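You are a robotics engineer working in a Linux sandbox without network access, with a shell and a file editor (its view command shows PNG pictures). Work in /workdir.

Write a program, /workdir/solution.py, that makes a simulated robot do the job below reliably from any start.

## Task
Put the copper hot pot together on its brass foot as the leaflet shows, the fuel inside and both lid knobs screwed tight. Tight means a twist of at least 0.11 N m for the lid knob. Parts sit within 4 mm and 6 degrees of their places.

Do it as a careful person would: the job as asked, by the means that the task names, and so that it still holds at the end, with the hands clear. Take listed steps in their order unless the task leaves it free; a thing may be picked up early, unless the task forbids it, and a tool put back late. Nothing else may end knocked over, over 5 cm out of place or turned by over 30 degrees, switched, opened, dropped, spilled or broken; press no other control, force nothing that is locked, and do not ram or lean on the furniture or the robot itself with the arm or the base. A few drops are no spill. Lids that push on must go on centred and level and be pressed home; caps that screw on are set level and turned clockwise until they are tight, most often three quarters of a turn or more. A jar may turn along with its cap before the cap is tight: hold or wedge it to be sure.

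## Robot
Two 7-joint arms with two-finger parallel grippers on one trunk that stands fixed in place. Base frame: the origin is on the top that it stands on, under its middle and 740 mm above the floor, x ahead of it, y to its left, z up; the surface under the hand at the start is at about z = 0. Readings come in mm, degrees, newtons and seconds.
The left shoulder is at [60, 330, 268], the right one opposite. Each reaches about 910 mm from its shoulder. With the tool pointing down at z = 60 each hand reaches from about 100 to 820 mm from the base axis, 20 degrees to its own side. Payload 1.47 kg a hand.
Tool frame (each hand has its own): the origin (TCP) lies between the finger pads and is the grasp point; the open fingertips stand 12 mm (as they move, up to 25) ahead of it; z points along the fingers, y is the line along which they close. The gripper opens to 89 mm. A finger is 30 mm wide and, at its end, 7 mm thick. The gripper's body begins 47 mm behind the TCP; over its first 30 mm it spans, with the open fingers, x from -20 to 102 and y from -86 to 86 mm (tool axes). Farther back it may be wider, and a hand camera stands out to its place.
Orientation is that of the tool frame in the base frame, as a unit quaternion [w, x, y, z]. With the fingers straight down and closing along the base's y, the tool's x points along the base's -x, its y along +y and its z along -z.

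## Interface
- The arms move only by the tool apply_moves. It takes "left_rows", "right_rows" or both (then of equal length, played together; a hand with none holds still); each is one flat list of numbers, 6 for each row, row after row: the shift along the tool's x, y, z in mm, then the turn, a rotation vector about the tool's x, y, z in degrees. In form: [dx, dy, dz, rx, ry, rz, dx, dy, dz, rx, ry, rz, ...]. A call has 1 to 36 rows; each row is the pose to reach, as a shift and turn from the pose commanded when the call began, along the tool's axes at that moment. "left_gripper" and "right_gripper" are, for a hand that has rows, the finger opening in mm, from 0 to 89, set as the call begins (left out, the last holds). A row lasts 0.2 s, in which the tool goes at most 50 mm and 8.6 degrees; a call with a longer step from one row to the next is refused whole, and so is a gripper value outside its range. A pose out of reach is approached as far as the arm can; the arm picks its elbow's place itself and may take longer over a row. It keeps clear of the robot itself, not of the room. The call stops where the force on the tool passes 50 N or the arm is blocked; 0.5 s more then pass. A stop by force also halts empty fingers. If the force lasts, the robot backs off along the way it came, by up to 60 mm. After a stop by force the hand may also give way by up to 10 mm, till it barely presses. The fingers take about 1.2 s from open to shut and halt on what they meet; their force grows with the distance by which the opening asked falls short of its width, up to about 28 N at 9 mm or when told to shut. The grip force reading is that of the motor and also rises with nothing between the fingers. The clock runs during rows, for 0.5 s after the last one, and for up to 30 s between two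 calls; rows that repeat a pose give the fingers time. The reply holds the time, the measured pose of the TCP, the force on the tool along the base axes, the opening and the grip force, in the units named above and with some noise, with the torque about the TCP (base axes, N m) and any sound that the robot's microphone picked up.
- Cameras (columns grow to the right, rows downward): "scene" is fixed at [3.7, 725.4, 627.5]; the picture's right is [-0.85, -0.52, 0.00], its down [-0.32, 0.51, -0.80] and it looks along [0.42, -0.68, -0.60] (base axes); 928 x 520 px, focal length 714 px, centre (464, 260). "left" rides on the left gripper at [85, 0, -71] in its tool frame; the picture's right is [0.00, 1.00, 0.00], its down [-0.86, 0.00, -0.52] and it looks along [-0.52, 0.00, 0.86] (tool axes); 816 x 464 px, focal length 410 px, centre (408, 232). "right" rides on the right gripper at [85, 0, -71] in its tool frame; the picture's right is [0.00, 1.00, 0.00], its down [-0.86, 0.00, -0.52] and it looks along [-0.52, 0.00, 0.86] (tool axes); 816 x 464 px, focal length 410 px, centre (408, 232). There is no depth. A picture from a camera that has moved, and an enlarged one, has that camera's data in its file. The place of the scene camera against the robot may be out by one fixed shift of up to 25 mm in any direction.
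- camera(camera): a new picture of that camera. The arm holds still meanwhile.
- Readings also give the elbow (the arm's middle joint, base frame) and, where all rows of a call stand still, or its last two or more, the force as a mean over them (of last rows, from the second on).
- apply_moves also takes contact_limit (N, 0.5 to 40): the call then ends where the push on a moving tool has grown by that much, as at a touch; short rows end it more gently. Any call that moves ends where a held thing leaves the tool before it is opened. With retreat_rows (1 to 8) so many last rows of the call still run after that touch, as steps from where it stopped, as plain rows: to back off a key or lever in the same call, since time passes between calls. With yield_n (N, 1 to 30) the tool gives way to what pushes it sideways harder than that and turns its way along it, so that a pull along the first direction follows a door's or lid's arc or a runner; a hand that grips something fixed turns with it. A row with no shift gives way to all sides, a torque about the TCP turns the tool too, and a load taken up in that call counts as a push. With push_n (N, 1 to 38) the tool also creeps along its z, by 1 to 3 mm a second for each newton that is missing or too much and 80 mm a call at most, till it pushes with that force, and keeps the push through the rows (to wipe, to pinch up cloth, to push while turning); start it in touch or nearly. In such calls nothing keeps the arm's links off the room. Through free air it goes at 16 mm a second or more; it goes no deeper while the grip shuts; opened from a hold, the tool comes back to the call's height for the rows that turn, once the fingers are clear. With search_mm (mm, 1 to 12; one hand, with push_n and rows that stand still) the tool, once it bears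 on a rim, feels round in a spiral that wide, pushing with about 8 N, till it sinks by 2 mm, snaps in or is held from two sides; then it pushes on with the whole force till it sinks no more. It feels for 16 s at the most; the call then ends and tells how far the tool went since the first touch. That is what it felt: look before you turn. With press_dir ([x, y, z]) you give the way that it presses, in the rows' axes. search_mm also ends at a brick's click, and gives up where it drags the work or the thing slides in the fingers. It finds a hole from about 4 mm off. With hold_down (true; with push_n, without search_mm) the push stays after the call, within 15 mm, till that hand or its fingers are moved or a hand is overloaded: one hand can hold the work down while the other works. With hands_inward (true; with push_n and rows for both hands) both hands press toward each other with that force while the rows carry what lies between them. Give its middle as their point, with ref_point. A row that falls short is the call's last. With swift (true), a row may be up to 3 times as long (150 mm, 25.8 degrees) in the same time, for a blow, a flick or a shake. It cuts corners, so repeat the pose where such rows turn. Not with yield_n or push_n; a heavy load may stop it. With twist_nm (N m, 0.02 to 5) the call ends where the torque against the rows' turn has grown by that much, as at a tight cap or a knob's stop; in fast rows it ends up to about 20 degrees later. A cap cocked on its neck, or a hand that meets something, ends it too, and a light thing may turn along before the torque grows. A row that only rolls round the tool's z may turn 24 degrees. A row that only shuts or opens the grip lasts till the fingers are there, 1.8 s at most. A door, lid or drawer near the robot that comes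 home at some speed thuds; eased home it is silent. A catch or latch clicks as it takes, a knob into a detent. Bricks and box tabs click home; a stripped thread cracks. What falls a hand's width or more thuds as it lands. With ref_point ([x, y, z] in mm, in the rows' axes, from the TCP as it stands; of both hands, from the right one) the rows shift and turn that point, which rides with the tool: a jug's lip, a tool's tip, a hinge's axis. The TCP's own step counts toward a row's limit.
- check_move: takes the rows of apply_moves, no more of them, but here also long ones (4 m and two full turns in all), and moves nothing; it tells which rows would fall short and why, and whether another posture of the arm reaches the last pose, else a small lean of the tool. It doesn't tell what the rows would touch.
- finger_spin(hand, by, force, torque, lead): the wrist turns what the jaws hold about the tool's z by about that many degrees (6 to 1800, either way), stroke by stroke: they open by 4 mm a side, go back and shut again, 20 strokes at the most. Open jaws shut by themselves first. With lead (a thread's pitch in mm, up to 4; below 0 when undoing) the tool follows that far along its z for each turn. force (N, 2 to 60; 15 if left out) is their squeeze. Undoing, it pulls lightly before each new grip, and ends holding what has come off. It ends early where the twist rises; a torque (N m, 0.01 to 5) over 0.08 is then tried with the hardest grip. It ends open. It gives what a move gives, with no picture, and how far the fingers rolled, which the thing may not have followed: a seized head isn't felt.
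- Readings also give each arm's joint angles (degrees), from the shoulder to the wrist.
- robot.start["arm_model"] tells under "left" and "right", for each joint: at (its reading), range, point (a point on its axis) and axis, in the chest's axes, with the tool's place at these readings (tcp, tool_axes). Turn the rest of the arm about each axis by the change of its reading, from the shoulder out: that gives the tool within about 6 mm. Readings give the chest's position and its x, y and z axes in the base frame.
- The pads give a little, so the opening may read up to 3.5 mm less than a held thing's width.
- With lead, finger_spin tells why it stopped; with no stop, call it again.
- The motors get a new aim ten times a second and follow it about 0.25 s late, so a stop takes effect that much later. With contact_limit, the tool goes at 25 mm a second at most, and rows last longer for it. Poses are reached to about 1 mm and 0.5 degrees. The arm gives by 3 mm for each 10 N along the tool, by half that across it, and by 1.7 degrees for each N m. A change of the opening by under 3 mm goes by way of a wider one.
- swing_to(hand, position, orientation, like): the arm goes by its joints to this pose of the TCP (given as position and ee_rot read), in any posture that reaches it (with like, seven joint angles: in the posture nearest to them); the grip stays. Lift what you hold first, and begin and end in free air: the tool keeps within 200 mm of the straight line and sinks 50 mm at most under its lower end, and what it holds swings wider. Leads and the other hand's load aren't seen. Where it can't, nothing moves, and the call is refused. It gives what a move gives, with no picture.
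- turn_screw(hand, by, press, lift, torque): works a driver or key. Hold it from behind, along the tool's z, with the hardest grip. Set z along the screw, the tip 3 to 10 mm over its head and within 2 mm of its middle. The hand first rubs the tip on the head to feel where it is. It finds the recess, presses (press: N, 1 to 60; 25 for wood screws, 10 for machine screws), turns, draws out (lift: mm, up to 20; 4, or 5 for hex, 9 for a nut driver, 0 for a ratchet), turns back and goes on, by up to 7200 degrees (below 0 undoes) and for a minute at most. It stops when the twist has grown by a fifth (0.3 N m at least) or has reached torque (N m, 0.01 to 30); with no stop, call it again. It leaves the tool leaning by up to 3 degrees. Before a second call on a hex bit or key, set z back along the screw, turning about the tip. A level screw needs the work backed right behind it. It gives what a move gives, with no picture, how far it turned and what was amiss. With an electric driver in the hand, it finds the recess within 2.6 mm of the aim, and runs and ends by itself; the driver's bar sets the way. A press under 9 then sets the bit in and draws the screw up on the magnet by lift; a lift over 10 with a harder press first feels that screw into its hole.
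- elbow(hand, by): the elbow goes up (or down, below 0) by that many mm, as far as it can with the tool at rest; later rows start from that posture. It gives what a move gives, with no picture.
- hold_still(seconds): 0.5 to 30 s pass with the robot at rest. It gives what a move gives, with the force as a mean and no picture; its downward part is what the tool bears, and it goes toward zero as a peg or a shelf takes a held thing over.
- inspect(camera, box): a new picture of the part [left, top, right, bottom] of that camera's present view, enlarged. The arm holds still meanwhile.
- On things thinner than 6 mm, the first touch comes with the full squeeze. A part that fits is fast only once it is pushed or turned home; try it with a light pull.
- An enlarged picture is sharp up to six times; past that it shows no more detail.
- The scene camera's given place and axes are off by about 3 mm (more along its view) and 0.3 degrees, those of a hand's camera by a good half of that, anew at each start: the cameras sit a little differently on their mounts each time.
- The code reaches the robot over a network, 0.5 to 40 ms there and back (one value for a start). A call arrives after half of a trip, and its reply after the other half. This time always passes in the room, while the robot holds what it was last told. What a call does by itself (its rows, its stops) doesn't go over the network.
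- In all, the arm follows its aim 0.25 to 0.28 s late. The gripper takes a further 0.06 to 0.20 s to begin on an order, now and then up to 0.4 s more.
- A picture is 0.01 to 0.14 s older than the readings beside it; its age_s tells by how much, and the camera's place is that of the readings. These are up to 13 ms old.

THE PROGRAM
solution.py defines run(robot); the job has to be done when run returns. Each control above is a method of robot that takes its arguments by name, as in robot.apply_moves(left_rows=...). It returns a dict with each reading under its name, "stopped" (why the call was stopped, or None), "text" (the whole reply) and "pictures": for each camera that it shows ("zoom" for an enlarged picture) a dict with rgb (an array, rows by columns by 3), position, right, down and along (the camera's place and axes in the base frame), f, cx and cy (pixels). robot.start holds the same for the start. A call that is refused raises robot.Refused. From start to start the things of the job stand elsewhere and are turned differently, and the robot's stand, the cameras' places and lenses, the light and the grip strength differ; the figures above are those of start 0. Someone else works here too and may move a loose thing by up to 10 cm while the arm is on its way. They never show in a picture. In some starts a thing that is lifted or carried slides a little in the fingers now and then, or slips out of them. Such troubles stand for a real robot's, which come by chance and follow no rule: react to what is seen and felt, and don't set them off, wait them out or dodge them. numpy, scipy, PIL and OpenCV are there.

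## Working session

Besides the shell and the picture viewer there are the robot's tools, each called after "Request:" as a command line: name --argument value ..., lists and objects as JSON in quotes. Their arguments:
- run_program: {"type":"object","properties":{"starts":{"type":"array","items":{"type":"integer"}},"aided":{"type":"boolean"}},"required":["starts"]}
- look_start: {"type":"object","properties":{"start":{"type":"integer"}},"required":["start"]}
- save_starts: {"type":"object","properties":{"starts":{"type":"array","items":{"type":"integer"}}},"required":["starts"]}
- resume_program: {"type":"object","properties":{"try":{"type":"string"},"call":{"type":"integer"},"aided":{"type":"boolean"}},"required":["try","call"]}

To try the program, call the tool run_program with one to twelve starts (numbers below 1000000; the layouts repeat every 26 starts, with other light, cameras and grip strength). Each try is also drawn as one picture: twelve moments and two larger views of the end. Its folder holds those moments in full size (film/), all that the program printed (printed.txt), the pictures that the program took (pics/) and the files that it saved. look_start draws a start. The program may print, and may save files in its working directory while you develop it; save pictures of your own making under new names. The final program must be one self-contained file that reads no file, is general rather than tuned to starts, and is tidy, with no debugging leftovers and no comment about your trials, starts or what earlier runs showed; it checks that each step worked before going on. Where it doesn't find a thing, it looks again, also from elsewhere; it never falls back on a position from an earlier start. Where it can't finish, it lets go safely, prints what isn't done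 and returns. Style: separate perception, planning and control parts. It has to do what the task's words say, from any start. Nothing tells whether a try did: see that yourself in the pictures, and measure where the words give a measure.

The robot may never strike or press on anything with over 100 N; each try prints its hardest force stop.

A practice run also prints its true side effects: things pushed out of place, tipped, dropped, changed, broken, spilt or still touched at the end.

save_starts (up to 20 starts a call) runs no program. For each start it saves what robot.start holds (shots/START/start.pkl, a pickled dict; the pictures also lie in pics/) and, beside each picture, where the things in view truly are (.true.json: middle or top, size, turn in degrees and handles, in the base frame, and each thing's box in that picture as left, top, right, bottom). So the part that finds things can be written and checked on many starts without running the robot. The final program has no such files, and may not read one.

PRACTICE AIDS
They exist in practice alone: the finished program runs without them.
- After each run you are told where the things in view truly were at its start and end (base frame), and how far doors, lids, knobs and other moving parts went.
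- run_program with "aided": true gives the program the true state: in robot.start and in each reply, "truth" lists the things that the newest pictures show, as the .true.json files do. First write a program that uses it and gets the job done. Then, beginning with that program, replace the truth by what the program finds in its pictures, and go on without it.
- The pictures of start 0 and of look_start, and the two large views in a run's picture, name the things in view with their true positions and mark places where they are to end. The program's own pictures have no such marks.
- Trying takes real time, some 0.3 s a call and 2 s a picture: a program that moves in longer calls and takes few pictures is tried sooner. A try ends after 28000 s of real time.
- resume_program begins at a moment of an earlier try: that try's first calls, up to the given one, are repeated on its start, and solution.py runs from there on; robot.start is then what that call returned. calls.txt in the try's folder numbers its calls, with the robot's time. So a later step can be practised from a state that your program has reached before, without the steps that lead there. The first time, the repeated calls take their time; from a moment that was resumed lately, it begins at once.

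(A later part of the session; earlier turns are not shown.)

View /workdir/runs/033_start3020/film.png

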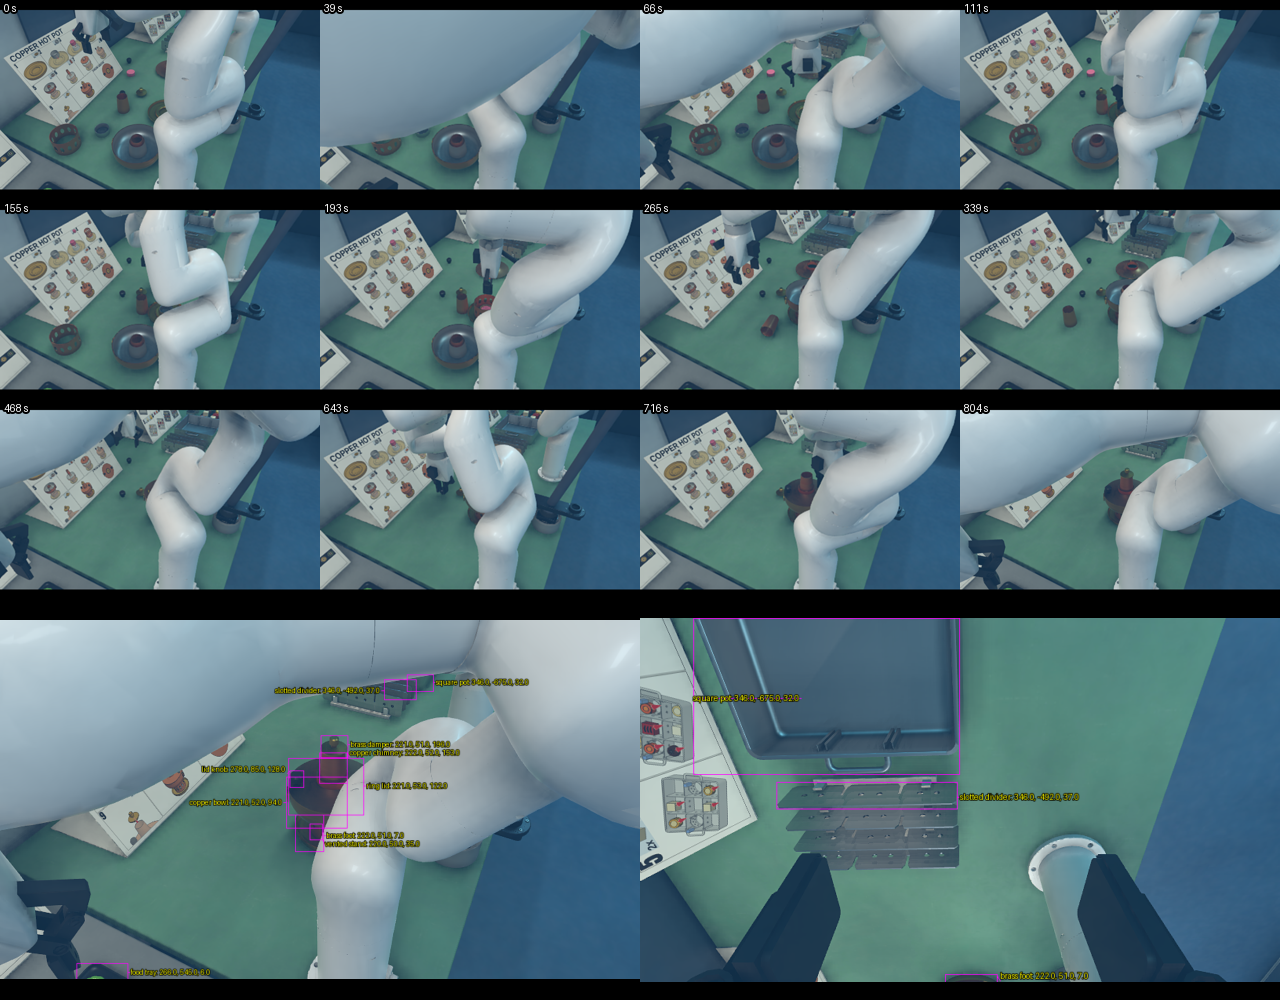

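```bash
cd /workdir; ls runs/033_start3020 runs/033_start3020/film; ls runs/033_start3020/pics | wc -l; grep -n -i -E "left the tool|thud|crack" runs/033_start30*/calls.txt | cut -c1-200 | head
```

```text
runs/033_start3020:
calls.txt
film
film.png
pics
printed.txt
solution.py

runs/033_start3020/film:
00_0s.png
01_39s.png
02_66s.png
03_111s.png
04_155s.png
05_193s.png
06_265s.png
07_339s.png
08_468s.png
09_643s.png
10_716s.png
11_804s.png
184
```

Request:
run_program --starts '[3028,3029,3030,3031,3032,3033,3034,3035,3036,3037,3038,3039]'

```text
start 3028: the program ran to its end; ended at 635 s after 510 calls; force stops 0; side effects: none; picture: runs/034_start3028/film.png
truly, at the start (base frame, mm): brass foot middle [261.0, 359.0, 7.0], turned -102.0 degrees; fuel cup middle [423.0, 473.0, 11.0], turned -99.0 degrees; fuel tablet middle [489.0, 402.0, 9.0], turned -165.0 degrees; vented stand middle [442.0, 596.0, 29.0], turned 21.0 degrees; copper bowl middle [198.0, 580.0, 38.0], turned 48.0 degrees; copper chimney middle [466.0, 327.0, 35.0], turned -179.0 degrees; ring lid middle [296.0, 141.0, 16.0], turned 18.0 degrees; brass damper middle [394.0, 326.0, 16.0], turned 93.0 degrees; lid knob middle [386.0, 9.0, 13.0], turned -6.0 degrees; lid knob middle [463.0, 216.0, 13.0], turned 151.0 degrees; slotted divider middle [346.0, -86.0, 37.0], turned 0.0 degrees; slotted divider middle [346.0, -121.0, 37.0], turned 0.0 degrees; slotted divider middle [346.0, -156.0, 37.0], turned 0.0 degrees; divider rack middle [346.0, -139.0, 14.0], turned -90.0 degrees; slotted divider middle [346.0, -191.0, 37.0], turned 0.0 degrees; copper pot leaflet middle [630.0, 339.0, 133.0], turned -89.0 degrees
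truly, at the end (base frame, mm): brass foot middle [261.0, 359.0, 7.0], turned -102.0 degrees; fuel cup middle [261.0, 359.0, 17.0], turned -114.0 degrees; vented stand middle [263.0, 359.0, 35.0], turned -13.0 degrees; copper bowl middle [263.0, 359.0, 94.0], turned -97.0 degrees; copper chimney middle [262.0, 359.0, 153.0], turned -171.0 degrees; ring lid middle [263.0, 359.0, 122.0], turned 83.0 degrees; brass damper middle [262.0, 359.0, 196.0], turned 108.0 degrees; lid knob middle [270.0, 424.0, 128.0], turned -120.0 degrees; lid knob middle [255.0, 295.0, 128.0], turned 64.0 degrees; bitter melon ring middle [229.0, 808.0, 13.0], turned 107.0 degrees; bitter melon ring middle [302.0, 808.0, 13.0], turned 124.0 degrees; bitter melon ring middle [375.0, 808.0, 13.0], turned 141.0 degrees; food tray middle [266.0, 845.0, 6.0], turned -90.0 degrees; square pot middle [346.0, -375.0, 32.0], turned -90.0 degrees; pierced corn round middle [375.0, 882.0, 17.0], turned 141.0 degrees
The fuel cup is fitted.
The fuel tablet is fitted.
The vented stand is fitted.
The copper bowl is fitted.
The copper chimney is fitted.
The ring lid is fitted.
The knob is tight at 0.19 N m.
The lid knob is fitted.
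The knob is tight at 0.26 N m.
The lid knob is fitted.
The brass damper is fitted.
The hot pot is together.

start 3029: the program ran to its end; ended at 604 s after 481 calls; force stops 0; side effects: none; picture: runs/034_start3029/film.png
truly, at the start (base frame, mm): brass foot middle [308.0, 74.0, 7.0], turned 146.0 degrees; fuel cup middle [477.0, 197.0, 11.0], turned 102.0 degrees; fuel tablet middle [468.0, 66.0, 9.0], turned -68.0 degrees; vented stand middle [444.0, 318.0, 29.0], turned 88.0 degrees; copper bowl middle [239.0, 291.0, 38.0], turned 104.0 degrees; copper chimney middle [471.0, -12.0, 35.0], turned -123.0 degrees; ring lid middle [303.0, -127.0, 16.0], turned -90.0 degrees; brass damper middle [342.0, -273.0, 16.0], turned 11.0 degrees; lid knob middle [479.0, -99.0, 13.0], turned -40.0 degrees; lid knob middle [475.0, -245.0, 13.0], turned 74.0 degrees; copper pot leaflet middle [630.0, 70.0, 133.0], turned -90.0 degrees; slotted divider middle [346.0, -386.0, 37.0], turned 0.0 degrees; slotted divider middle [346.0, -421.0, 37.0], turned 0.0 degrees; slotted divider middle [346.0, -456.0, 37.0], turned 0.0 degrees; divider rack middle [346.0, -439.0, 14.0], turned -90.0 degrees; slotted divider middle [346.0, -491.0, 37.0], turned 0.0 degrees
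truly, at the end (base frame, mm): brass foot middle [309.0, 74.0, 7.0], turned 145.0 degrees; fuel cup middle [309.0, 74.0, 17.0], turned 87.0 degrees; fuel tablet middle [308.0, 71.0, 19.0], turned -85.0 degrees; vented stand middle [308.0, 73.0, 35.0], turned 39.0 degrees; copper bowl middle [308.0, 74.0, 94.0], turned 146.0 degrees; copper chimney middle [308.0, 74.0, 153.0], turned -125.0 degrees; ring lid middle [309.0, 74.0, 122.0], turned -36.0 degrees; brass damper middle [309.0, 75.0, 196.0], turned 56.0 degrees; lid knob middle [361.0, 35.0, 128.0], turned 173.0 degrees; lid knob middle [256.0, 112.0, 128.0], turned -145.0 degrees; pierced corn round middle [229.0, 582.0, 17.0], turned 107.0 degrees; pierced corn round middle [156.0, 582.0, 17.0], turned 90.0 degrees; pierced corn round middle [302.0, 582.0, 17.0], turned 124.0 degrees; pierced lotus slice middle [208.0, 695.0, 12.0], turned 141.0 degrees; bitter melon ring middle [229.0, 508.0, 13.0], turned 107.0 degrees; fish cake tube middle [131.0, 695.0, 17.0], turned 141.0 degrees
The fuel cup is fitted.
The fuel tablet is fitted.
The vented stand is fitted.
The copper bowl is fitted.
The copper chimney is fitted.
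The ring lid is fitted.
The knob is tight at 0.19 N m.
The lid knob is fitted.
The knob is tight at 0.18 N m.
The lid knob is fitted.
The brass damper is fitted.
The hot pot is together.

start 3030: the program ran to its end; ended at 594 s after 454 calls; force stops 0; side effects: none; picture: runs/034_start3030/film.png
truly, at the start (base frame, mm): brass foot middle [283.0, 409.0, 7.0], turned -106.0 degrees; fuel cup middle [467.0, 441.0, 11.0], turned 23.0 degrees; fuel tablet middle [337.0, 272.0, 9.0], turned 117.0 degrees; vented stand middle [459.0, 705.0, 29.0], turned -27.0 degrees; copper bowl middle [218.0, 612.0, 38.0], turned -98.0 degrees; copper chimney middle [359.0, 548.0, 35.0], turned 171.0 degrees; ring lid middle [319.0, 136.0, 16.0], turned 87.0 degrees; brass damper middle [460.0, 596.0, 16.0], turned -56.0 degrees; lid knob middle [449.0, 284.0, 13.0], turned 73.0 degrees; lid knob middle [443.0, 96.0, 13.0], turned 170.0 degrees; slotted divider middle [346.0, -36.0, 37.0], turned 0.0 degrees; slotted divider middle [346.0, -71.0, 37.0], turned 0.0 degrees; slotted divider middle [346.0, -106.0, 37.0], turned 0.0 degrees; slotted divider middle [346.0, -141.0, 37.0], turned 0.0 degrees; divider rack middle [346.0, -89.0, 14.0], turned -90.0 degrees; copper pot leaflet middle [632.0, 409.0, 133.0], turned -89.0 degrees
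truly, at the end (base frame, mm): brass foot middle [283.0, 409.0, 7.0], turned -106.0 degrees; fuel cup middle [283.0, 409.0, 17.0], turned 8.0 degrees; vented stand middle [282.0, 409.0, 35.0], turned 48.0 degrees; copper bowl middle [283.0, 410.0, 94.0], turned -76.0 degrees; copper chimney middle [283.0, 410.0, 153.0], turned 155.0 degrees; ring lid middle [282.0, 410.0, 122.0], turned 103.0 degrees; brass damper middle [284.0, 410.0, 196.0], turned -71.0 degrees; lid knob middle [296.0, 347.0, 128.0], turned -78.0 degrees; lid knob middle [268.0, 473.0, 128.0], turned 49.0 degrees; bitter melon ring middle [229.0, 858.0, 13.0], turned 107.0 degrees; bitter melon ring middle [156.0, 858.0, 13.0], turned 90.0 degrees; bitter melon ring middle [302.0, 858.0, 13.0], turned 124.0 degrees; bitter melon ring middle [375.0, 858.0, 13.0], turned 141.0 degrees; food tray middle [266.0, 895.0, 6.0], turned -90.0 degrees; square pot middle [346.0, -325.0, 32.0], turned -90.0 degrees; pierced corn round middle [229.0, 932.0, 17.0], turned 107.0 degrees
The fuel cup is fitted.
The fuel tablet is fitted.
The vented stand is fitted.
The copper bowl is fitted.
The copper chimney is fitted.
The ring lid is fitted.
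The knob is tight at 0.17 N m.
The lid knob is fitted.
The knob is tight at 0.18 N m.
The lid knob is fitted.
The brass damper is fitted.
The hot pot is together.

start 3031: the program ran to its end; ended at 600 s after 476 calls; force stops 0; side effects: none; picture: runs/034_start3031/film.png
truly, at the start (base frame, mm): brass foot middle [251.0, 67.0, 7.0], turned 124.0 degrees; fuel cup middle [406.0, 131.0, 11.0], turned 56.0 degrees; fuel tablet middle [388.0, 50.0, 9.0], turned 1.0 degrees; vented stand middle [486.0, 328.0, 29.0], turned -89.0 degrees; copper bowl middle [336.0, 275.0, 38.0], turned -3.0 degrees; copper chimney middle [469.0, 12.0, 35.0], turned 84.0 degrees; ring lid middle [302.0, -168.0, 16.0], turned 37.0 degrees; brass damper middle [456.0, -141.0, 16.0], turned 92.0 degrees; lid knob middle [527.0, -211.0, 13.0], turned 8.0 degrees; lid knob middle [503.0, -260.0, 13.0], turned -151.0 degrees; copper pot leaflet middle [633.0, 40.0, 133.0], turned -88.0 degrees; slotted divider middle [346.0, -386.0, 37.0], turned 0.0 degrees; bitter melon ring middle [375.0, 508.0, 13.0], turned 141.0 degrees; slotted divider middle [346.0, -421.0, 37.0], turned 0.0 degrees
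truly, at the end (base frame, mm): brass foot middle [251.0, 67.0, 7.0], turned 124.0 degrees; fuel cup middle [252.0, 67.0, 17.0], turned 26.0 degrees; fuel tablet middle [252.0, 66.0, 19.0], turned -17.0 degrees; vented stand middle [251.0, 68.0, 35.0], turned -149.0 degrees; copper bowl middle [251.0, 67.0, 94.0], turned -30.0 degrees; copper chimney middle [252.0, 67.0, 153.0], turned 70.0 degrees; ring lid middle [252.0, 66.0, 122.0], turned -29.0 degrees; brass damper middle [252.0, 68.0, 196.0], turned 137.0 degrees; lid knob middle [309.0, 35.0, 128.0], turned -62.0 degrees; lid knob middle [195.0, 98.0, 128.0], turned -2.0 degrees; pierced corn round middle [229.0, 582.0, 17.0], turned 107.0 degrees; pierced corn round middle [156.0, 582.0, 17.0], turned 90.0 degrees; pierced corn round middle [302.0, 582.0, 17.0], turned 124.0 degrees; pierced lotus slice middle [208.0, 695.0, 12.0], turned 141.0 degrees; bitter melon ring middle [229.0, 508.0, 13.0], turned 107.0 degrees; fish cake tube middle [131.0, 695.0, 17.0], turned 141.0 degrees
The fuel cup is fitted.
The fuel tablet is fitted.
The vented stand is fitted.
The copper bowl is fitted.
The copper chimney is fitted.
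The ring lid is fitted.
The knob is tight at 0.17 N m.
The lid knob is fitted.
The knob is tight at 0.19 N m.
The lid knob is fitted.
The brass damper is fitted.
The hot pot is together.

start 3032: the program ran to its end; ended at 622 s after 478 calls; force stops 0; side effects: none; picture: runs/034_start3032/film.png
truly, at the start (base frame, mm): brass foot middle [290.0, 333.0, 7.0], turned -97.0 degrees; fuel cup middle [468.0, 332.0, 11.0], turned 44.0 degrees; fuel tablet middle [434.0, 420.0, 9.0], turned 148.0 degrees; vented stand middle [529.0, 595.0, 29.0], turned 6.0 degrees; copper bowl middle [221.0, 531.0, 38.0], turned 176.0 degrees; copper chimney middle [415.0, 252.0, 35.0], turned 88.0 degrees; ring lid middle [304.0, 108.0, 16.0], turned -161.0 degrees; brass damper middle [470.0, 154.0, 16.0], turned -143.0 degrees; lid knob middle [480.0, 63.0, 13.0], turned 170.0 degrees; lid knob middle [513.0, 10.0, 13.0], turned -164.0 degrees; copper pot leaflet middle [630.0, 320.0, 133.0], turned -90.0 degrees; slotted divider middle [346.0, -136.0, 37.0], turned 0.0 degrees; slotted divider middle [346.0, -172.0, 37.0], turned 0.0 degrees; bitter melon ring middle [375.0, 758.0, 13.0], turned 141.0 degrees; slotted divider middle [346.0, -206.0, 37.0], turned 0.0 degrees; bitter melon ring middle [303.0, 758.0, 13.0], turned 124.0 degrees
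truly, at the end (base frame, mm): brass foot middle [291.0, 333.0, 7.0], turned -97.0 degrees; vented stand middle [292.0, 332.0, 35.0], turned -29.0 degrees; copper bowl middle [292.0, 332.0, 94.0], turned 90.0 degrees; copper chimney middle [291.0, 332.0, 153.0], turned 104.0 degrees; ring lid middle [291.0, 331.0, 122.0], turned -90.0 degrees; brass damper middle [291.0, 332.0, 196.0], turned -116.0 degrees; lid knob middle [291.0, 266.0, 128.0], turned 126.0 degrees; lid knob middle [292.0, 396.0, 128.0], turned -76.0 degrees; bitter melon ring middle [229.0, 758.0, 13.0], turned 107.0 degrees; bitter melon ring middle [157.0, 758.0, 13.0], turned 90.0 degrees; bitter melon ring middle [303.0, 758.0, 13.0], turned 124.0 degrees; food tray middle [266.0, 795.0, 6.0], turned -90.0 degrees; bitter melon ring middle [375.0, 758.0, 13.0], turned 141.0 degrees; pierced corn round middle [229.0, 832.0, 17.0], turned 107.0 degrees; square pot middle [346.0, -425.0, 32.0], turned -90.0 degrees; pierced corn round middle [157.0, 832.0, 17.0], turned 90.0 degrees
The fuel cup is fitted.
The fuel tablet is fitted.
The vented stand is fitted.
The copper bowl is fitted.
The copper chimney is fitted.
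The ring lid is fitted.
The knob is tight at 0.18 N m.
The lid knob is fitted.
The knob is tight at 0.18 N m.
The lid knob is fitted.
The brass damper is fitted.
The hot pot is together.

start 3033: the program ran to its end; ended at 635 s after 513 calls; force stops 0; side effects: none; picture: runs/034_start3033/film.png
truly, at the start (base frame, mm): brass foot middle [287.0, 362.0, 7.0], turned -85.0 degrees; fuel cup middle [365.0, 229.0, 11.0], turned 173.0 degrees; fuel tablet middle [425.0, 501.0, 9.0], turned 173.0 degrees; vented stand middle [316.0, 605.0, 29.0], turned -127.0 degrees; copper bowl middle [138.0, 562.0, 38.0], turned -176.0 degrees; copper chimney middle [475.0, 310.0, 35.0], turned 91.0 degrees; ring lid middle [189.0, 159.0, 16.0], turned 89.0 degrees; brass damper middle [342.0, 104.0, 16.0], turned 13.0 degrees; lid knob middle [324.0, 24.0, 13.0], turned 134.0 degrees; lid knob middle [391.0, 42.0, 13.0], turned 151.0 degrees; slotted divider middle [346.0, -86.0, 37.0], turned 0.0 degrees; slotted divider middle [346.0, -121.0, 37.0], turned 0.0 degrees; copper pot leaflet middle [627.0, 368.0, 133.0], turned -92.0 degrees; slotted divider middle [346.0, -156.0, 37.0], turned 0.0 degrees; slotted divider middle [346.0, -191.0, 37.0], turned 0.0 degrees; divider rack middle [346.0, -139.0, 14.0], turned -90.0 degrees
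truly, at the end (base frame, mm): brass foot middle [287.0, 362.0, 7.0], turned -85.0 degrees; fuel cup middle [288.0, 362.0, 17.0], turned -157.0 degrees; vented stand middle [287.0, 362.0, 35.0], turned -82.0 degrees; copper bowl middle [285.0, 362.0, 94.0], turned 104.0 degrees; copper chimney middle [285.0, 362.0, 153.0], turned 106.0 degrees; ring lid middle [287.0, 362.0, 122.0], turned 105.0 degrees; brass damper middle [285.0, 362.0, 196.0], turned 57.0 degrees; lid knob middle [304.0, 300.0, 128.0], turned -152.0 degrees; lid knob middle [270.0, 425.0, 128.0], turned 48.0 degrees; bitter melon ring middle [375.0, 808.0, 13.0], turned 141.0 degrees; food tray middle [266.0, 845.0, 6.0], turned -90.0 degrees; square pot middle [346.0, -375.0, 32.0], turned -90.0 degrees
Setback: the arm fell short.
The fuel cup is fitted.
The fuel tablet is fitted.
The vented stand is fitted.
The copper bowl is fitted.
The copper chimney is fitted.
Setback: stopped in row 11 (left hand): the held thing left the tool.
The ring lid is fitted.
The knob is tight at 0.19 N m.
The lid knob is fitted.
The knob is tight at 0.18 N m.
The lid knob is fitted.
The brass damper is fitted.
The hot pot is together.

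start 3034: the program ran to its end; ended at 773 s after 700 calls; force stops 0; side effects: none; picture: runs/034_start3034/film.png
truly, at the start (base frame, mm): brass foot middle [258.0, 198.0, 7.0], turned -81.0 degrees; fuel cup middle [454.0, 288.0, 11.0], turned -56.0 degrees; fuel tablet middle [408.0, 210.0, 9.0], turned 104.0 degrees; vented stand middle [395.0, 425.0, 29.0], turned 92.0 degrees; copper bowl middle [236.0, 422.0, 38.0], turned -101.0 degrees; copper chimney middle [433.0, 116.0, 35.0], turned 104.0 degrees; ring lid middle [180.0, -32.0, 16.0], turned 14.0 degrees; brass damper middle [523.0, -186.0, 16.0], turned -122.0 degrees; lid knob middle [481.0, -69.0, 13.0], turned -103.0 degrees; lid knob middle [340.0, 72.0, 13.0], turned 32.0 degrees; bitter melon ring middle [375.0, 608.0, 13.0], turned 141.0 degrees; bitter melon ring middle [302.0, 608.0, 13.0], turned 124.0 degrees; pierced corn round middle [375.0, 682.0, 17.0], turned 141.0 degrees; pierced corn round middle [302.0, 682.0, 17.0], turned 124.0 degrees; bitter melon ring middle [229.0, 608.0, 13.0], turned 107.0 degrees; food tray middle [266.0, 645.0, 6.0], turned -90.0 degrees
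truly, at the end (base frame, mm): brass foot middle [258.0, 198.0, 7.0], turned -81.0 degrees; vented stand middle [258.0, 198.0, 35.0], turned 45.0 degrees; copper bowl middle [259.0, 197.0, 94.0], turned -122.0 degrees; copper chimney middle [259.0, 197.0, 153.0], turned 102.0 degrees; ring lid middle [258.0, 197.0, 122.0], turned 58.0 degrees; brass damper middle [258.0, 198.0, 196.0], turned -78.0 degrees; lid knob middle [293.0, 252.0, 128.0], turned -77.0 degrees; lid knob middle [223.0, 142.0, 128.0], turned -30.0 degrees; bitter melon ring middle [229.0, 608.0, 13.0], turned 107.0 degrees; pierced corn round middle [229.0, 682.0, 17.0], turned 107.0 degrees; bitter melon ring middle [156.0, 608.0, 13.0], turned 90.0 degrees; bitter melon ring middle [302.0, 608.0, 13.0], turned 124.0 degrees; pierced corn round middle [156.0, 682.0, 17.0], turned 90.0 degrees; pierced corn round middle [302.0, 682.0, 17.0], turned 124.0 degrees; food tray middle [266.0, 645.0, 6.0], turned -90.0 degrees; square pot middle [346.0, -575.0, 32.0], turned -90.0 degrees
Setback: the fuel cup is no longer under the hand.
The fuel cup is not where it was.
The fuel cup is fitted.
Setback: the fuel tablet is no longer under the hand.
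Setback: the fuel tablet is no longer under the hand.
Setback: the fuel tablet is no longer under the hand.
Setback: the fuel tablet is no longer under the hand.
Setback: the fuel tablet is no longer under the hand.
Setback: the fuel tablet is no longer under the hand.
Setback: the fuel tablet is no longer under the hand.
Setback: the fuel tablet is no longer under the hand.
Setback: the fuel tablet is no longer under the hand.
Setback: the fuel tablet is no longer under the hand.
The fuel tablet is fitted.
The vented stand is fitted.
The copper bowl is fitted.
The copper chimney is not where it was.
The copper chimney is fitted.
The ring lid is fitted.
The knob is tight at 0.20 N m.
The lid knob is fitted.
The knob is tight at 0.18 N m.
The lid knob is fitted.
The brass damper is fitted.
The hot pot is together.

start 3035: the program ran to its end; ended at 652 s after 521 calls; force stops 0; side effects: none; picture: runs/034_start3035/film.png
truly, at the start (base frame, mm): brass foot middle [213.0, 88.0, 7.0], turned -57.0 degrees; fuel cup middle [412.0, 181.0, 11.0], turned 40.0 degrees; fuel tablet middle [366.0, 8.0, 9.0], turned -13.0 degrees; vented stand middle [464.0, 329.0, 29.0], turned 96.0 degrees; copper bowl middle [286.0, 329.0, 38.0], turned -98.0 degrees; copper chimney middle [467.0, 16.0, 35.0], turned 91.0 degrees; ring lid middle [298.0, -225.0, 16.0], turned -65.0 degrees; brass damper middle [473.0, -238.0, 16.0], turned -153.0 degrees; lid knob middle [377.0, -53.0, 13.0], turned 58.0 degrees; lid knob middle [369.0, 65.0, 13.0], turned -128.0 degrees; copper pot leaflet middle [628.0, 45.0, 133.0], turned -91.0 degrees; slotted divider middle [346.0, -386.0, 37.0], turned 0.0 degrees; bitter melon ring middle [375.0, 508.0, 13.0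], turned 141.0 degrees; slotted divider middle [346.0, -422.0, 37.0], turned 0.0 degrees; slotted divider middle [346.0, -456.0, 37.0], turned 0.0 degrees; divider rack middle [346.0, -439.0, 14.0], turned -90.0 degrees
truly, at the end (base frame, mm): brass foot middle [213.0, 87.0, 7.0], turned -57.0 degrees; vented stand middle [215.0, 88.0, 35.0], turned 34.0 degrees; copper bowl middle [215.0, 86.0, 94.0], turned -150.0 degrees; copper chimney middle [214.0, 86.0, 153.0], turned 76.0 degrees; ring lid middle [214.0, 87.0, 122.0], turned 29.0 degrees; brass damper middle [214.0, 87.0, 196.0], turned -93.0 degrees; lid knob middle [271.0, 118.0, 128.0], turned -154.0 degrees; lid knob middle [157.0, 56.0, 128.0], turned 91.0 degrees; pierced corn round middle [229.0, 582.0, 17.0], turned 107.0 degrees; pierced corn round middle [303.0, 582.0, 17.0], turned 124.0 degrees; bitter melon ring middle [229.0, 508.0, 13.0], turned 107.0 degrees; food tray middle [266.0, 545.0, 6.0], turned -90.0 degrees; bitter melon ring middle [157.0, 508.0, 13.0], turned 90.0 degrees; bitter melon ring middle [303.0, 508.0, 13.0], turned 124.0 degrees; square pot middle [346.0, -675.0, 32.0], turned -90.0 degrees; slotted divider middle [346.0, -492.0, 37.0], turned 0.0 degrees
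The fuel cup stopped 2.8 mm over its seat.
The fuel cup is fitted.
The fuel tablet is fitted.
The vented stand is fitted.
Setback: stopped in row 8 (left hand): the held thing left the tool.
The copper bowl is fitted.
The copper chimney is fitted.
The ring lid is fitted.
The knob is tight at 0.18 N m.
The lid knob is fitted.
The knob is tight at 0.20 N m.
The lid knob is fitted.
The brass damper is fitted.
The hot pot is together.

start 3036: the program ran to its end; ended at 966 s after 761 calls; force stops 0; side effects: none; picture: runs/034_start3036/film.png
truly, at the start (base frame, mm): brass foot middle [248.0, 420.0, 7.0], turned -90.0 degrees; fuel cup middle [432.0, 509.0, 11.0], turned 102.0 degrees; fuel tablet middle [407.0, 434.0, 9.0], turned -10.0 degrees; vented stand middle [357.0, 641.0, 29.0], turned 94.0 degrees; copper bowl middle [51.0, 571.0, 38.0], turned -172.0 degrees; copper chimney middle [427.0, 339.0, 35.0], turned 84.0 degrees; ring lid middle [246.0, 144.0, 16.0], turned -162.0 degrees; brass damper middle [453.0, 126.0, 16.0], turned -100.0 degrees; lid knob middle [263.0, 576.0, 13.0], turned 92.0 degrees; lid knob middle [106.0, 426.0, 13.0], turned 38.0 degrees; bitter melon ring middle [106.0, 858.0, 13.0], turned 90.0 degrees; bitter melon ring middle [179.0, 858.0, 13.0], turned 107.0 degrees; slotted divider middle [296.0, -36.0, 37.0], turned 0.0 degrees; slotted divider middle [296.0, -71.0, 37.0], turned 0.0 degrees; pierced corn round middle [106.0, 932.0, 17.0], turned 90.0 degrees; slotted divider middle [296.0, -106.0, 37.0], turned 0.0 degrees
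truly, at the end (base frame, mm): brass foot middle [248.0, 420.0, 7.0], turned -90.0 degrees; vented stand middle [250.0, 421.0, 35.0], turned 90.0 degrees; copper bowl middle [250.0, 420.0, 94.0], turned 116.0 degrees; copper chimney middle [249.0, 420.0, 153.0], turned 112.0 degrees; ring lid middle [248.0, 419.0, 122.0], turned -65.0 degrees; brass damper middle [249.0, 420.0, 196.0], turned -34.0 degrees; lid knob middle [220.0, 478.0, 128.0], turned 139.0 degrees; lid knob middle [276.0, 360.0, 128.0], turned -44.0 degrees; food tray middle [216.0, 895.0, 6.0], turned -90.0 degrees; square pot middle [296.0, -325.0, 32.0], turned -90.0 degrees
The fuel cup is fitted.
The fuel tablet is fitted.
The vented stand is fitted.
The copper bowl is fitted.
The copper chimney is fitted.
The ring lid is fitted.
Setback: stopped in row 16 (left hand): the held thing left the tool.
Moving the lid knob to a free place; it is tilted by 179 degrees.
Moving the lid knob to a free place; it is tilted by 17 degrees.
The lid knob is not where it was.
Moving the lid knob to a free place; it is tilted by 90 degrees.
Moving the lid knob to a free place; it is tilted by 0 degrees.
Moving the lid knob to a free place; it is tilted by 0 degrees.
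Moving the lid knob to a free place; it is tilted by 0 degrees.
Moving the lid knob to a free place; it is tilted by 0 degrees.
Setback: the lid knob cannot be taken.
The knob is tight at 0.18 N m.
The lid knob is fitted.
Moving the lid knob to a free place; it is tilted by 0 degrees.
The knob is tight at 0.18 N m.
The lid knob is fitted.
Setback: stopped in row 14 (left hand): the held thing left the tool.
The brass damper is fitted.
The hot pot is together.

start 3037: the program ran to its end; ended at 593 s after 469 calls; force stops 0; side effects: none; picture: runs/034_start3037/film.png
truly, at the start (base frame, mm): brass foot middle [223.0, 73.0, 7.0], turned -119.0 degrees; fuel cup middle [431.0, 235.0, 11.0], turned 162.0 degrees; fuel tablet middle [410.0, 68.0, 9.0], turned -123.0 degrees; vented stand middle [434.0, 382.0, 29.0], turned -90.0 degrees; copper bowl middle [251.0, 277.0, 38.0], turned -176.0 degrees; copper chimney middle [466.0, -62.0, 35.0], turned 101.0 degrees; ring lid middle [245.0, -155.0, 16.0], turned -65.0 degrees; brass damper middle [409.0, -145.0, 16.0], turned -175.0 degrees; lid knob middle [422.0, -338.0, 13.0], turned 68.0 degrees; lid knob middle [431.0, -224.0, 13.0], turned 153.0 degrees; copper pot leaflet middle [638.0, 73.0, 133.0], turned -90.0 degrees; slotted divider middle [346.0, -386.0, 37.0], turned 0.0 degrees; slotted divider middle [346.0, -421.0, 37.0], turned 0.0 degrees; slotted divider middle [346.0, -456.0, 37.0], turned 0.0 degrees; divider rack middle [346.0, -439.0, 14.0], turned -90.0 degrees; slotted divider middle [346.0, -491.0, 37.0], turned 0.0 degrees
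truly, at the end (base frame, mm): brass foot middle [223.0, 73.0, 7.0], turned -119.0 degrees; fuel cup middle [224.0, 72.0, 17.0], turned 117.0 degrees; fuel tablet middle [222.0, 72.0, 19.0], turned -136.0 degrees; vented stand middle [223.0, 73.0, 35.0], turned -152.0 degrees; copper bowl middle [222.0, 72.0, 94.0], turned 161.0 degrees; copper chimney middle [222.0, 72.0, 153.0], turned 82.0 degrees; ring lid middle [223.0, 72.0, 122.0], turned -20.0 degrees; brass damper middle [222.0, 73.0, 196.0], turned -130.0 degrees; lid knob middle [284.0, 50.0, 128.0], turned 18.0 degrees; pierced corn round middle [229.0, 582.0, 17.0], turned 107.0 degrees; pierced corn round middle [156.0, 582.0, 17.0], turned 90.0 degrees; pierced corn round middle [302.0, 582.0, 17.0], turned 124.0 degrees; pierced lotus slice middle [208.0, 695.0, 12.0], turned 141.0 degrees; bitter melon ring middle [229.0, 508.0, 13.0], turned 107.0 degrees; fish cake tube middle [131.0, 695.0, 17.0], turned 141.0 degrees; food tray middle [266.0, 545.0, 6.0], turned -90.0 degrees
The fuel cup is fitted.
The fuel tablet is fitted.
The vented stand is fitted.
The copper bowl is fitted.
The copper chimney is fitted.
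The ring lid is fitted.
The knob is tight at 0.22 N m.
The lid knob is fitted.
The knob is tight at 0.18 N m.
The lid knob is fitted.
The brass damper is fitted.
The hot pot is together.

start 3038: the program ran to its end; ended at 607 s after 465 calls; force stops 0; side effects: none; picture: runs/034_start3038/film.png
truly, at the start (base frame, mm): brass foot middle [249.0, 85.0, 7.0], turned -157.0 degrees; fuel cup middle [428.0, 205.0, 11.0], turned 21.0 degrees; fuel tablet middle [409.0, 43.0, 9.0], turned 9.0 degrees; vented stand middle [415.0, 321.0, 29.0], turned 97.0 degrees; copper bowl middle [238.0, 295.0, 38.0], turned 0.0 degrees; copper chimney middle [474.0, -27.0, 35.0], turned 85.0 degrees; ring lid middle [304.0, -129.0, 16.0], turned -91.0 degrees; brass damper middle [485.0, -242.0, 16.0], turned -51.0 degrees; lid knob middle [169.0, -156.0, 13.0], turned 169.0 degrees; lid knob middle [527.0, -172.0, 13.0], turned -109.0 degrees; copper pot leaflet middle [630.0, 70.0, 133.0], turned -90.0 degrees; bitter melon ring middle [375.0, 508.0, 13.0], turned 141.0 degrees; bitter melon ring middle [303.0, 508.0, 13.0], turned 124.0 degrees; slotted divider middle [346.0, -386.0, 37.0], turned 0.0 degrees; bitter melon ring middle [229.0, 508.0, 13.0], turned 107.0 degrees; slotted divider middle [346.0, -422.0, 37.0], turned 0.0 degrees
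truly, at the end (base frame, mm): brass foot middle [249.0, 85.0, 7.0], turned -157.0 degrees; copper bowl middle [249.0, 87.0, 94.0], turned 46.0 degrees; copper chimney middle [249.0, 87.0, 153.0], turned 71.0 degrees; ring lid middle [250.0, 85.0, 122.0], turned -134.0 degrees; brass damper middle [250.0, 88.0, 196.0], turned 9.0 degrees; lid knob middle [295.0, 132.0, 128.0], turned 80.0 degrees; lid knob middle [205.0, 38.0, 128.0], turned -50.0 degrees; slotted divider middle [346.0, -492.0, 37.0], turned 0.0 degrees; square pot middle [346.0, -675.0, 32.0], turned -90.0 degrees; slotted divider middle [346.0, -456.0, 37.0], turned 0.0 degrees; slotted divider middle [346.0, -422.0, 37.0], turned 0.0 degrees; divider rack middle [346.0, -439.0, 14.0], turned -90.0 degrees; slotted divider middle [346.0, -386.0, 37.0], turned 0.0 degrees
The fuel cup is fitted.
The fuel tablet is fitted.
The vented stand is fitted.
The copper bowl is fitted.
The copper chimney is fitted.
The ring lid is fitted.
The knob is tight at 0.20 N m.
The lid knob is fitted.
The knob is tight at 0.18 N m.
The lid knob is fitted.
The brass damper is fitted.
The hot pot is together.

start 3039: the program ran to its end; ended at 2215 s after 1455 calls; force stops 0; side effects: none; picture: runs/034_start3039/film.png
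truly, at the start (base frame, mm): brass foot middle [191.0, 78.0, 7.0], turned -61.0 degrees; fuel cup middle [368.0, 121.0, 11.0], turned 140.0 degrees; fuel tablet middle [453.0, 51.0, 9.0], turned 86.0 degrees; vented stand middle [521.0, 332.0, 29.0], turned -107.0 degrees; copper bowl middle [256.0, 304.0, 38.0], turned -69.0 degrees; copper chimney middle [376.0, 23.0, 35.0], turned 57.0 degrees; ring lid middle [260.0, -167.0, 16.0], turned -79.0 degrees; brass damper middle [408.0, -60.0, 16.0], turned -107.0 degrees; lid knob middle [478.0, -199.0, 13.0], turned 153.0 degrees; lid knob middle [336.0, -307.0, 13.0], turned -176.0 degrees; copper pot leaflet middle [627.0, -4.0, 133.0], turned -88.0 degrees; slotted divider middle [346.0, -386.0, 37.0], turned 0.0 degrees; slotted divider middle [346.0, -421.0, 37.0], turned 0.0 degrees; slotted divider middle [346.0, -456.0, 37.0], turned 0.0 degrees; divider rack middle [346.0, -439.0, 14.0], turned -90.0 degrees; slotted divider middle [346.0, -491.0, 37.0], turned 0.0 degrees
truly, at the end (base frame, mm): brass foot middle [190.0, 78.0, 7.0], turned -61.0 degrees; fuel cup middle [190.0, 78.0, 17.0], turned 156.0 degrees; fuel tablet middle [189.0, 76.0, 19.0], turned 117.0 degrees; vented stand middle [486.0, 140.0, 45.0], turned -165.0 degrees; copper bowl middle [334.0, -77.0, 69.0], turned -51.0 degrees; copper chimney middle [431.0, -191.0, 35.0], turned -67.0 degrees; ring lid middle [383.0, -137.0, 44.0], turned 132.0 degrees; brass damper middle [408.0, -60.0, 16.0], turned -107.0 degrees; lid knob middle [426.0, -184.0, 60.0], turned 113.0 degrees; pierced corn round middle [229.0, 582.0, 17.0], turned 107.0 degrees; pierced corn round middle [156.0, 582.0, 17.0], turned 90.0 degrees; pierced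 corn round middle [302.0, 582.0, 17.0], turned 124.0 degrees; pierced lotus slice middle [208.0, 695.0, 12.0], turned 141.0 degrees; bitter melon ring middle [229.0, 508.0, 13.0], turned 107.0 degrees; fish cake tube middle [131.0, 695.0, 17.0], turned 141.0 degrees; food tray middle [266.0, 545.0, 6.0], turned -90.0 degrees
The fuel cup is fitted.
The fuel tablet is fitted.
The vented stand is fitted.
The copper bowl is fitted.
The copper chimney is not where it was.
The copper chimney is fitted.
The ring lid is fitted.
The knob is tight at 0.20 N m.
The lid knob is fitted.
Setback: the arm fell short.
Setback: the lid knob is not to be found.
Setback: the arm fell short.
Setback: the lid knob is not to be found.
Not done: lid knob, brass damper. Given up because the lid knob is not to be found.
```

View /workdir/runs/034_start3039/film.png

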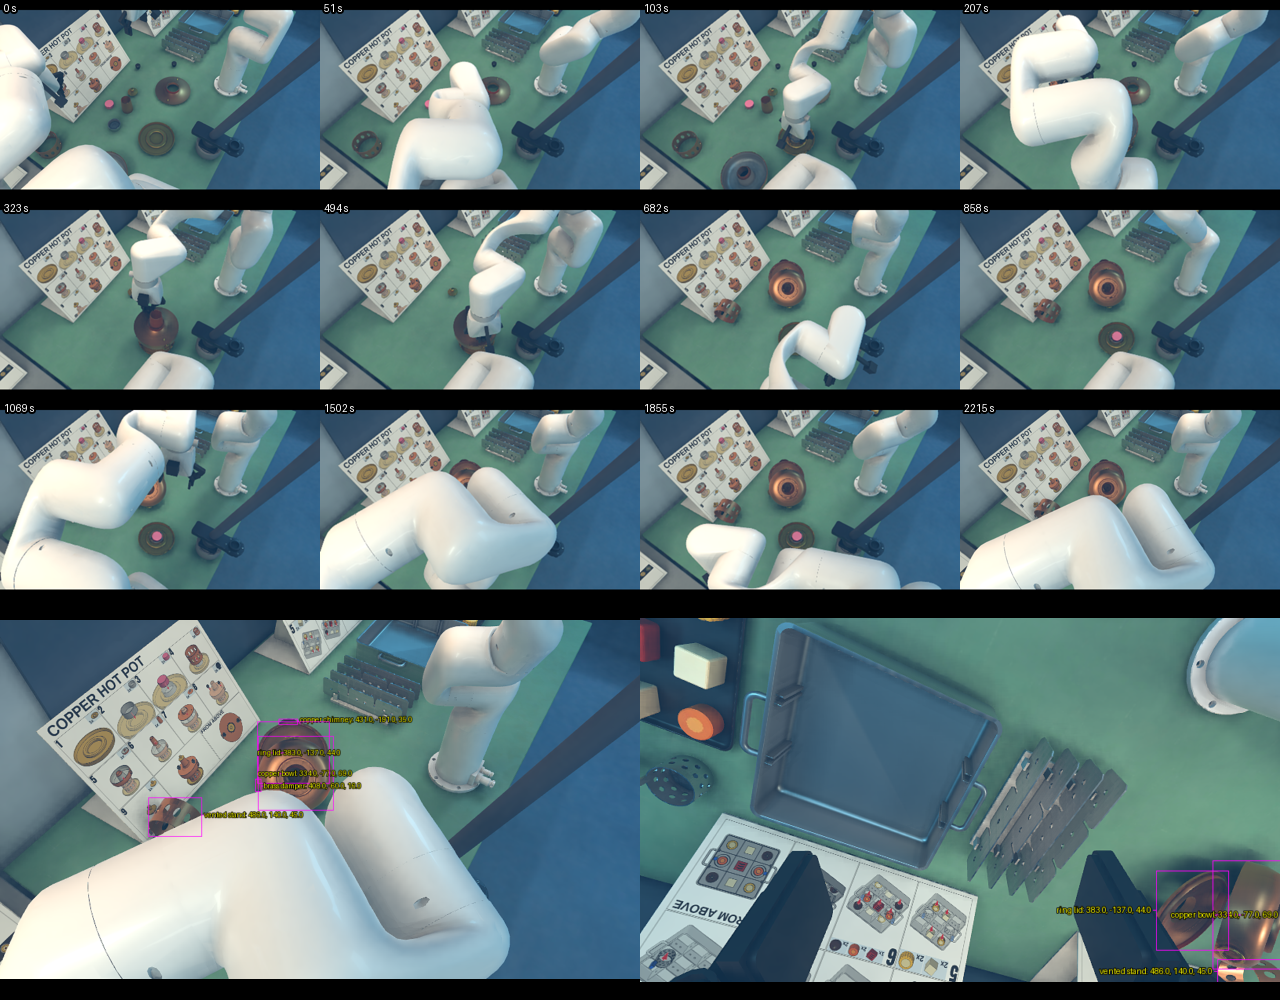

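```bash
cd /workdir; head -3 runs/034_start3039/calls.txt | cut -c1-300; awk 'NR>=385 && NR<=470' runs/034_start3039/calls.txt | cut -c1-140; ls runs/034_start3039/pics/*.png | xargs -n1 basename | awk -F_ '$1>330 && $1<520' | tr '\n' ' '
```

```text
1 7.4 s apply_moves
2 8.2 s apply_moves
3 8.2 s camera
385 469.7 s apply_moves
386 470.6 s apply_moves
387 471.4 s apply_moves
388 472.1 s apply_moves
389 472.9 s apply_moves
390 473.6 s apply_moves
391 474.6 s apply_moves
392 475.3 s apply_moves
393 476.1 s apply_moves
394 476.8 s apply_moves
395 477.6 s apply_moves
396 478.5 s apply_moves
397 479.2 s apply_moves
398 480.0 s apply_moves
399 480.7 s apply_moves
400 481.5 s apply_moves
401 482.4 s apply_moves
402 483.2 s apply_moves
403 483.9 s apply_moves
404 484.7 s apply_moves
405 485.4 s apply_moves
406 486.4 s apply_moves
407 487.1 s apply_moves
408 487.9 s apply_moves
409 488.6 s apply_moves
410 489.3 s apply_moves
411 490.3 s apply_moves
412 491.0 s apply_moves
413 491.8 s apply_moves
414 492.5 s apply_moves
415 493.3 s apply_moves
416 494.2 s apply_moves
417 495.0 s apply_moves
418 495.7 s apply_moves
419 496.5 s apply_moves
420 497.2 s apply_moves
421 498.2 s apply_moves
422 498.9 s apply_moves
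423 499.7 s apply_moves
424 500.4 s apply_moves
425 501.1 s apply_moves
426 502.1 s apply_moves
427 502.8 s apply_moves
428 503.6 s apply_moves
429 504.3 s apply_moves
430 505.1 s apply_moves
431 506.0 s apply_moves
432 506.8 s apply_moves
433 507.5 s apply_moves
434 508.3 s apply_moves
435 509.0 s apply_moves
436 510.0 s apply_moves
437 510.7 s apply_moves
438 511.4 s apply_moves
439 512.2 s apply_moves
440 512.9 s apply_moves
441 513.9 s apply_moves
442 514.6 s apply_moves
443 515.4 s apply_moves
444 516.1 s apply_moves
445 516.9 s apply_moves
446 517.8 s apply_moves
447 518.6 s apply_moves
448 519.3 s apply_moves
449 520.1 s apply_moves
450 520.8 s apply_moves
451 521.8 s apply_moves
452 522.5 s apply_moves
453 523.3 s apply_moves
454 524.0 s apply_moves
455 524.8 s apply_moves
456 525.7 s apply_moves
457 526.4 s apply_moves
458 527.2 s apply_moves
459 527.9 s apply_moves
460 528.7 s apply_moves
461 529.6 s apply_moves
462 530.4 s apply_moves
463 531.1 s apply_moves
464 531.9 s apply_moves
465 532.6 s apply_moves
466 533.6 s apply_moves
467 534.3 s apply_moves
468 535.1 s apply_moves
469 535.8 s apply_moves
470 536.6 s apply_moves
375_zoom.png 376_right.png 383_zoom.png 386_zoom.png 393_right.png 394_zoom.png 
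```

```bash
cd /workdir; awk 'NR>=368 && NR<=386 {printf "%s:%s:%s ", $1,$2,substr($4,1,5)}' runs/034_start3039/calls.txt; echo; echo; awk 'NR>=470 && NR<=580 {printf "%s:%s:%s ", $1,$2,substr($4,1,5)}' runs/034_start3039/calls.txt; echo; ls runs/034_start3039/pics/*.png | xargs -n1 basename | awk -F_ '$1+0>280 && $1+0<620' | tr '\n' ' '
```

```text
368:453.0:apply 369:453.8:apply 370:456.7:apply 371:458.8:apply 372:459.6:apply 373:460.3:apply 374:461.1:apply 375:461.8:apply 376:462.8:apply 377:463.5:apply 378:464.3:apply 379:465.0:apply 380:465.8:apply 381:466.7:apply 382:467.4:apply 383:468.2:apply 384:468.9:apply 385:469.7:apply 386:470.6:apply 

470:536.6:apply 471:537.5:apply 472:538.2:apply 473:539.0:apply 474:539.8:apply 475:540.5:apply 476:541.5:apply 477:542.2:apply 478:542.9:apply 479:543.7:apply 480:544.4:apply 481:545.4:apply 482:546.1:apply 483:546.9:apply 484:547.6:apply 485:548.4:apply 486:549.3:apply 487:550.1:apply 488:550.8:apply 489:551.6:apply 490:552.3:apply 491:553.3:apply 492:554.0:apply 493:554.8:apply 494:555.5:apply 495:556.3:apply 496:557.2:apply 497:558.0:apply 498:558.7:apply 499:559.5:apply 500:560.2:apply 501:561.1:apply 502:561.9:apply 503:562.6:apply 504:563.4:apply 505:564.1:apply 506:565.1:apply 507:565.8:apply 508:566.6:apply 509:567.3:apply 510:568.1:apply 511:569.0:apply 512:569.8:apply 513:570.5:apply 514:571.3:apply 515:572.0:apply 516:573.0:apply 517:573.7:apply 518:574.4:apply 519:575.2:apply 520:575.9:apply 521:576.9:apply 522:577.6:apply 523:578.4:apply 524:579.1:apply 525:579.9:apply 526:580.8:apply 527:581.5:apply 528:582.3:apply 529:583.0:apply 530:583.8:apply 531:584.7:apply 532:585.5:apply 533:586.2:apply 534:587.0:apply 535:587.7:apply 536:588.7:apply 537:589.6:apply 538:590.6:apply 539:591.3:apply 540:592.6:apply 541:595.8:swing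 542:596.2:check 543:602.8:apply 544:603.5:apply 545:603.5:inspe 546:604.1:check 547:607.9:apply 548:608.6:apply 549:608.6:inspe 550:609.2:check 551:612.4:apply 552:613.1:apply 553:613.1:inspe 554:621.9:check 555:623.9:apply 556:624.6:apply 557:624.6:inspe 558:625.1:check 559:625.1:check 560:625.1:check 561:628.3:apply 562:629.0:apply 563:629.1:inspe 564:634.1:apply 565:634.1:check 566:638.9:apply 567:639.6:apply 568:639.6:inspe 569:640.1:check 570:643.0:apply 571:643.8:apply 572:643.8:inspe 573:644.0:check 574:651.7:apply 575:652.4:apply 576:652.5:inspe 577:657.6:check 578:661.9:apply 579:662.7:apply 580:662.7:inspe 
375_zoom.png 376_right.png 383_zoom.png 386_zoom.png 393_right.png 394_zoom.png 592_zoom.png 597_zoom.png 601_zoom.png 605_zoom.png 611_zoom.png 616_zoom.png 
```

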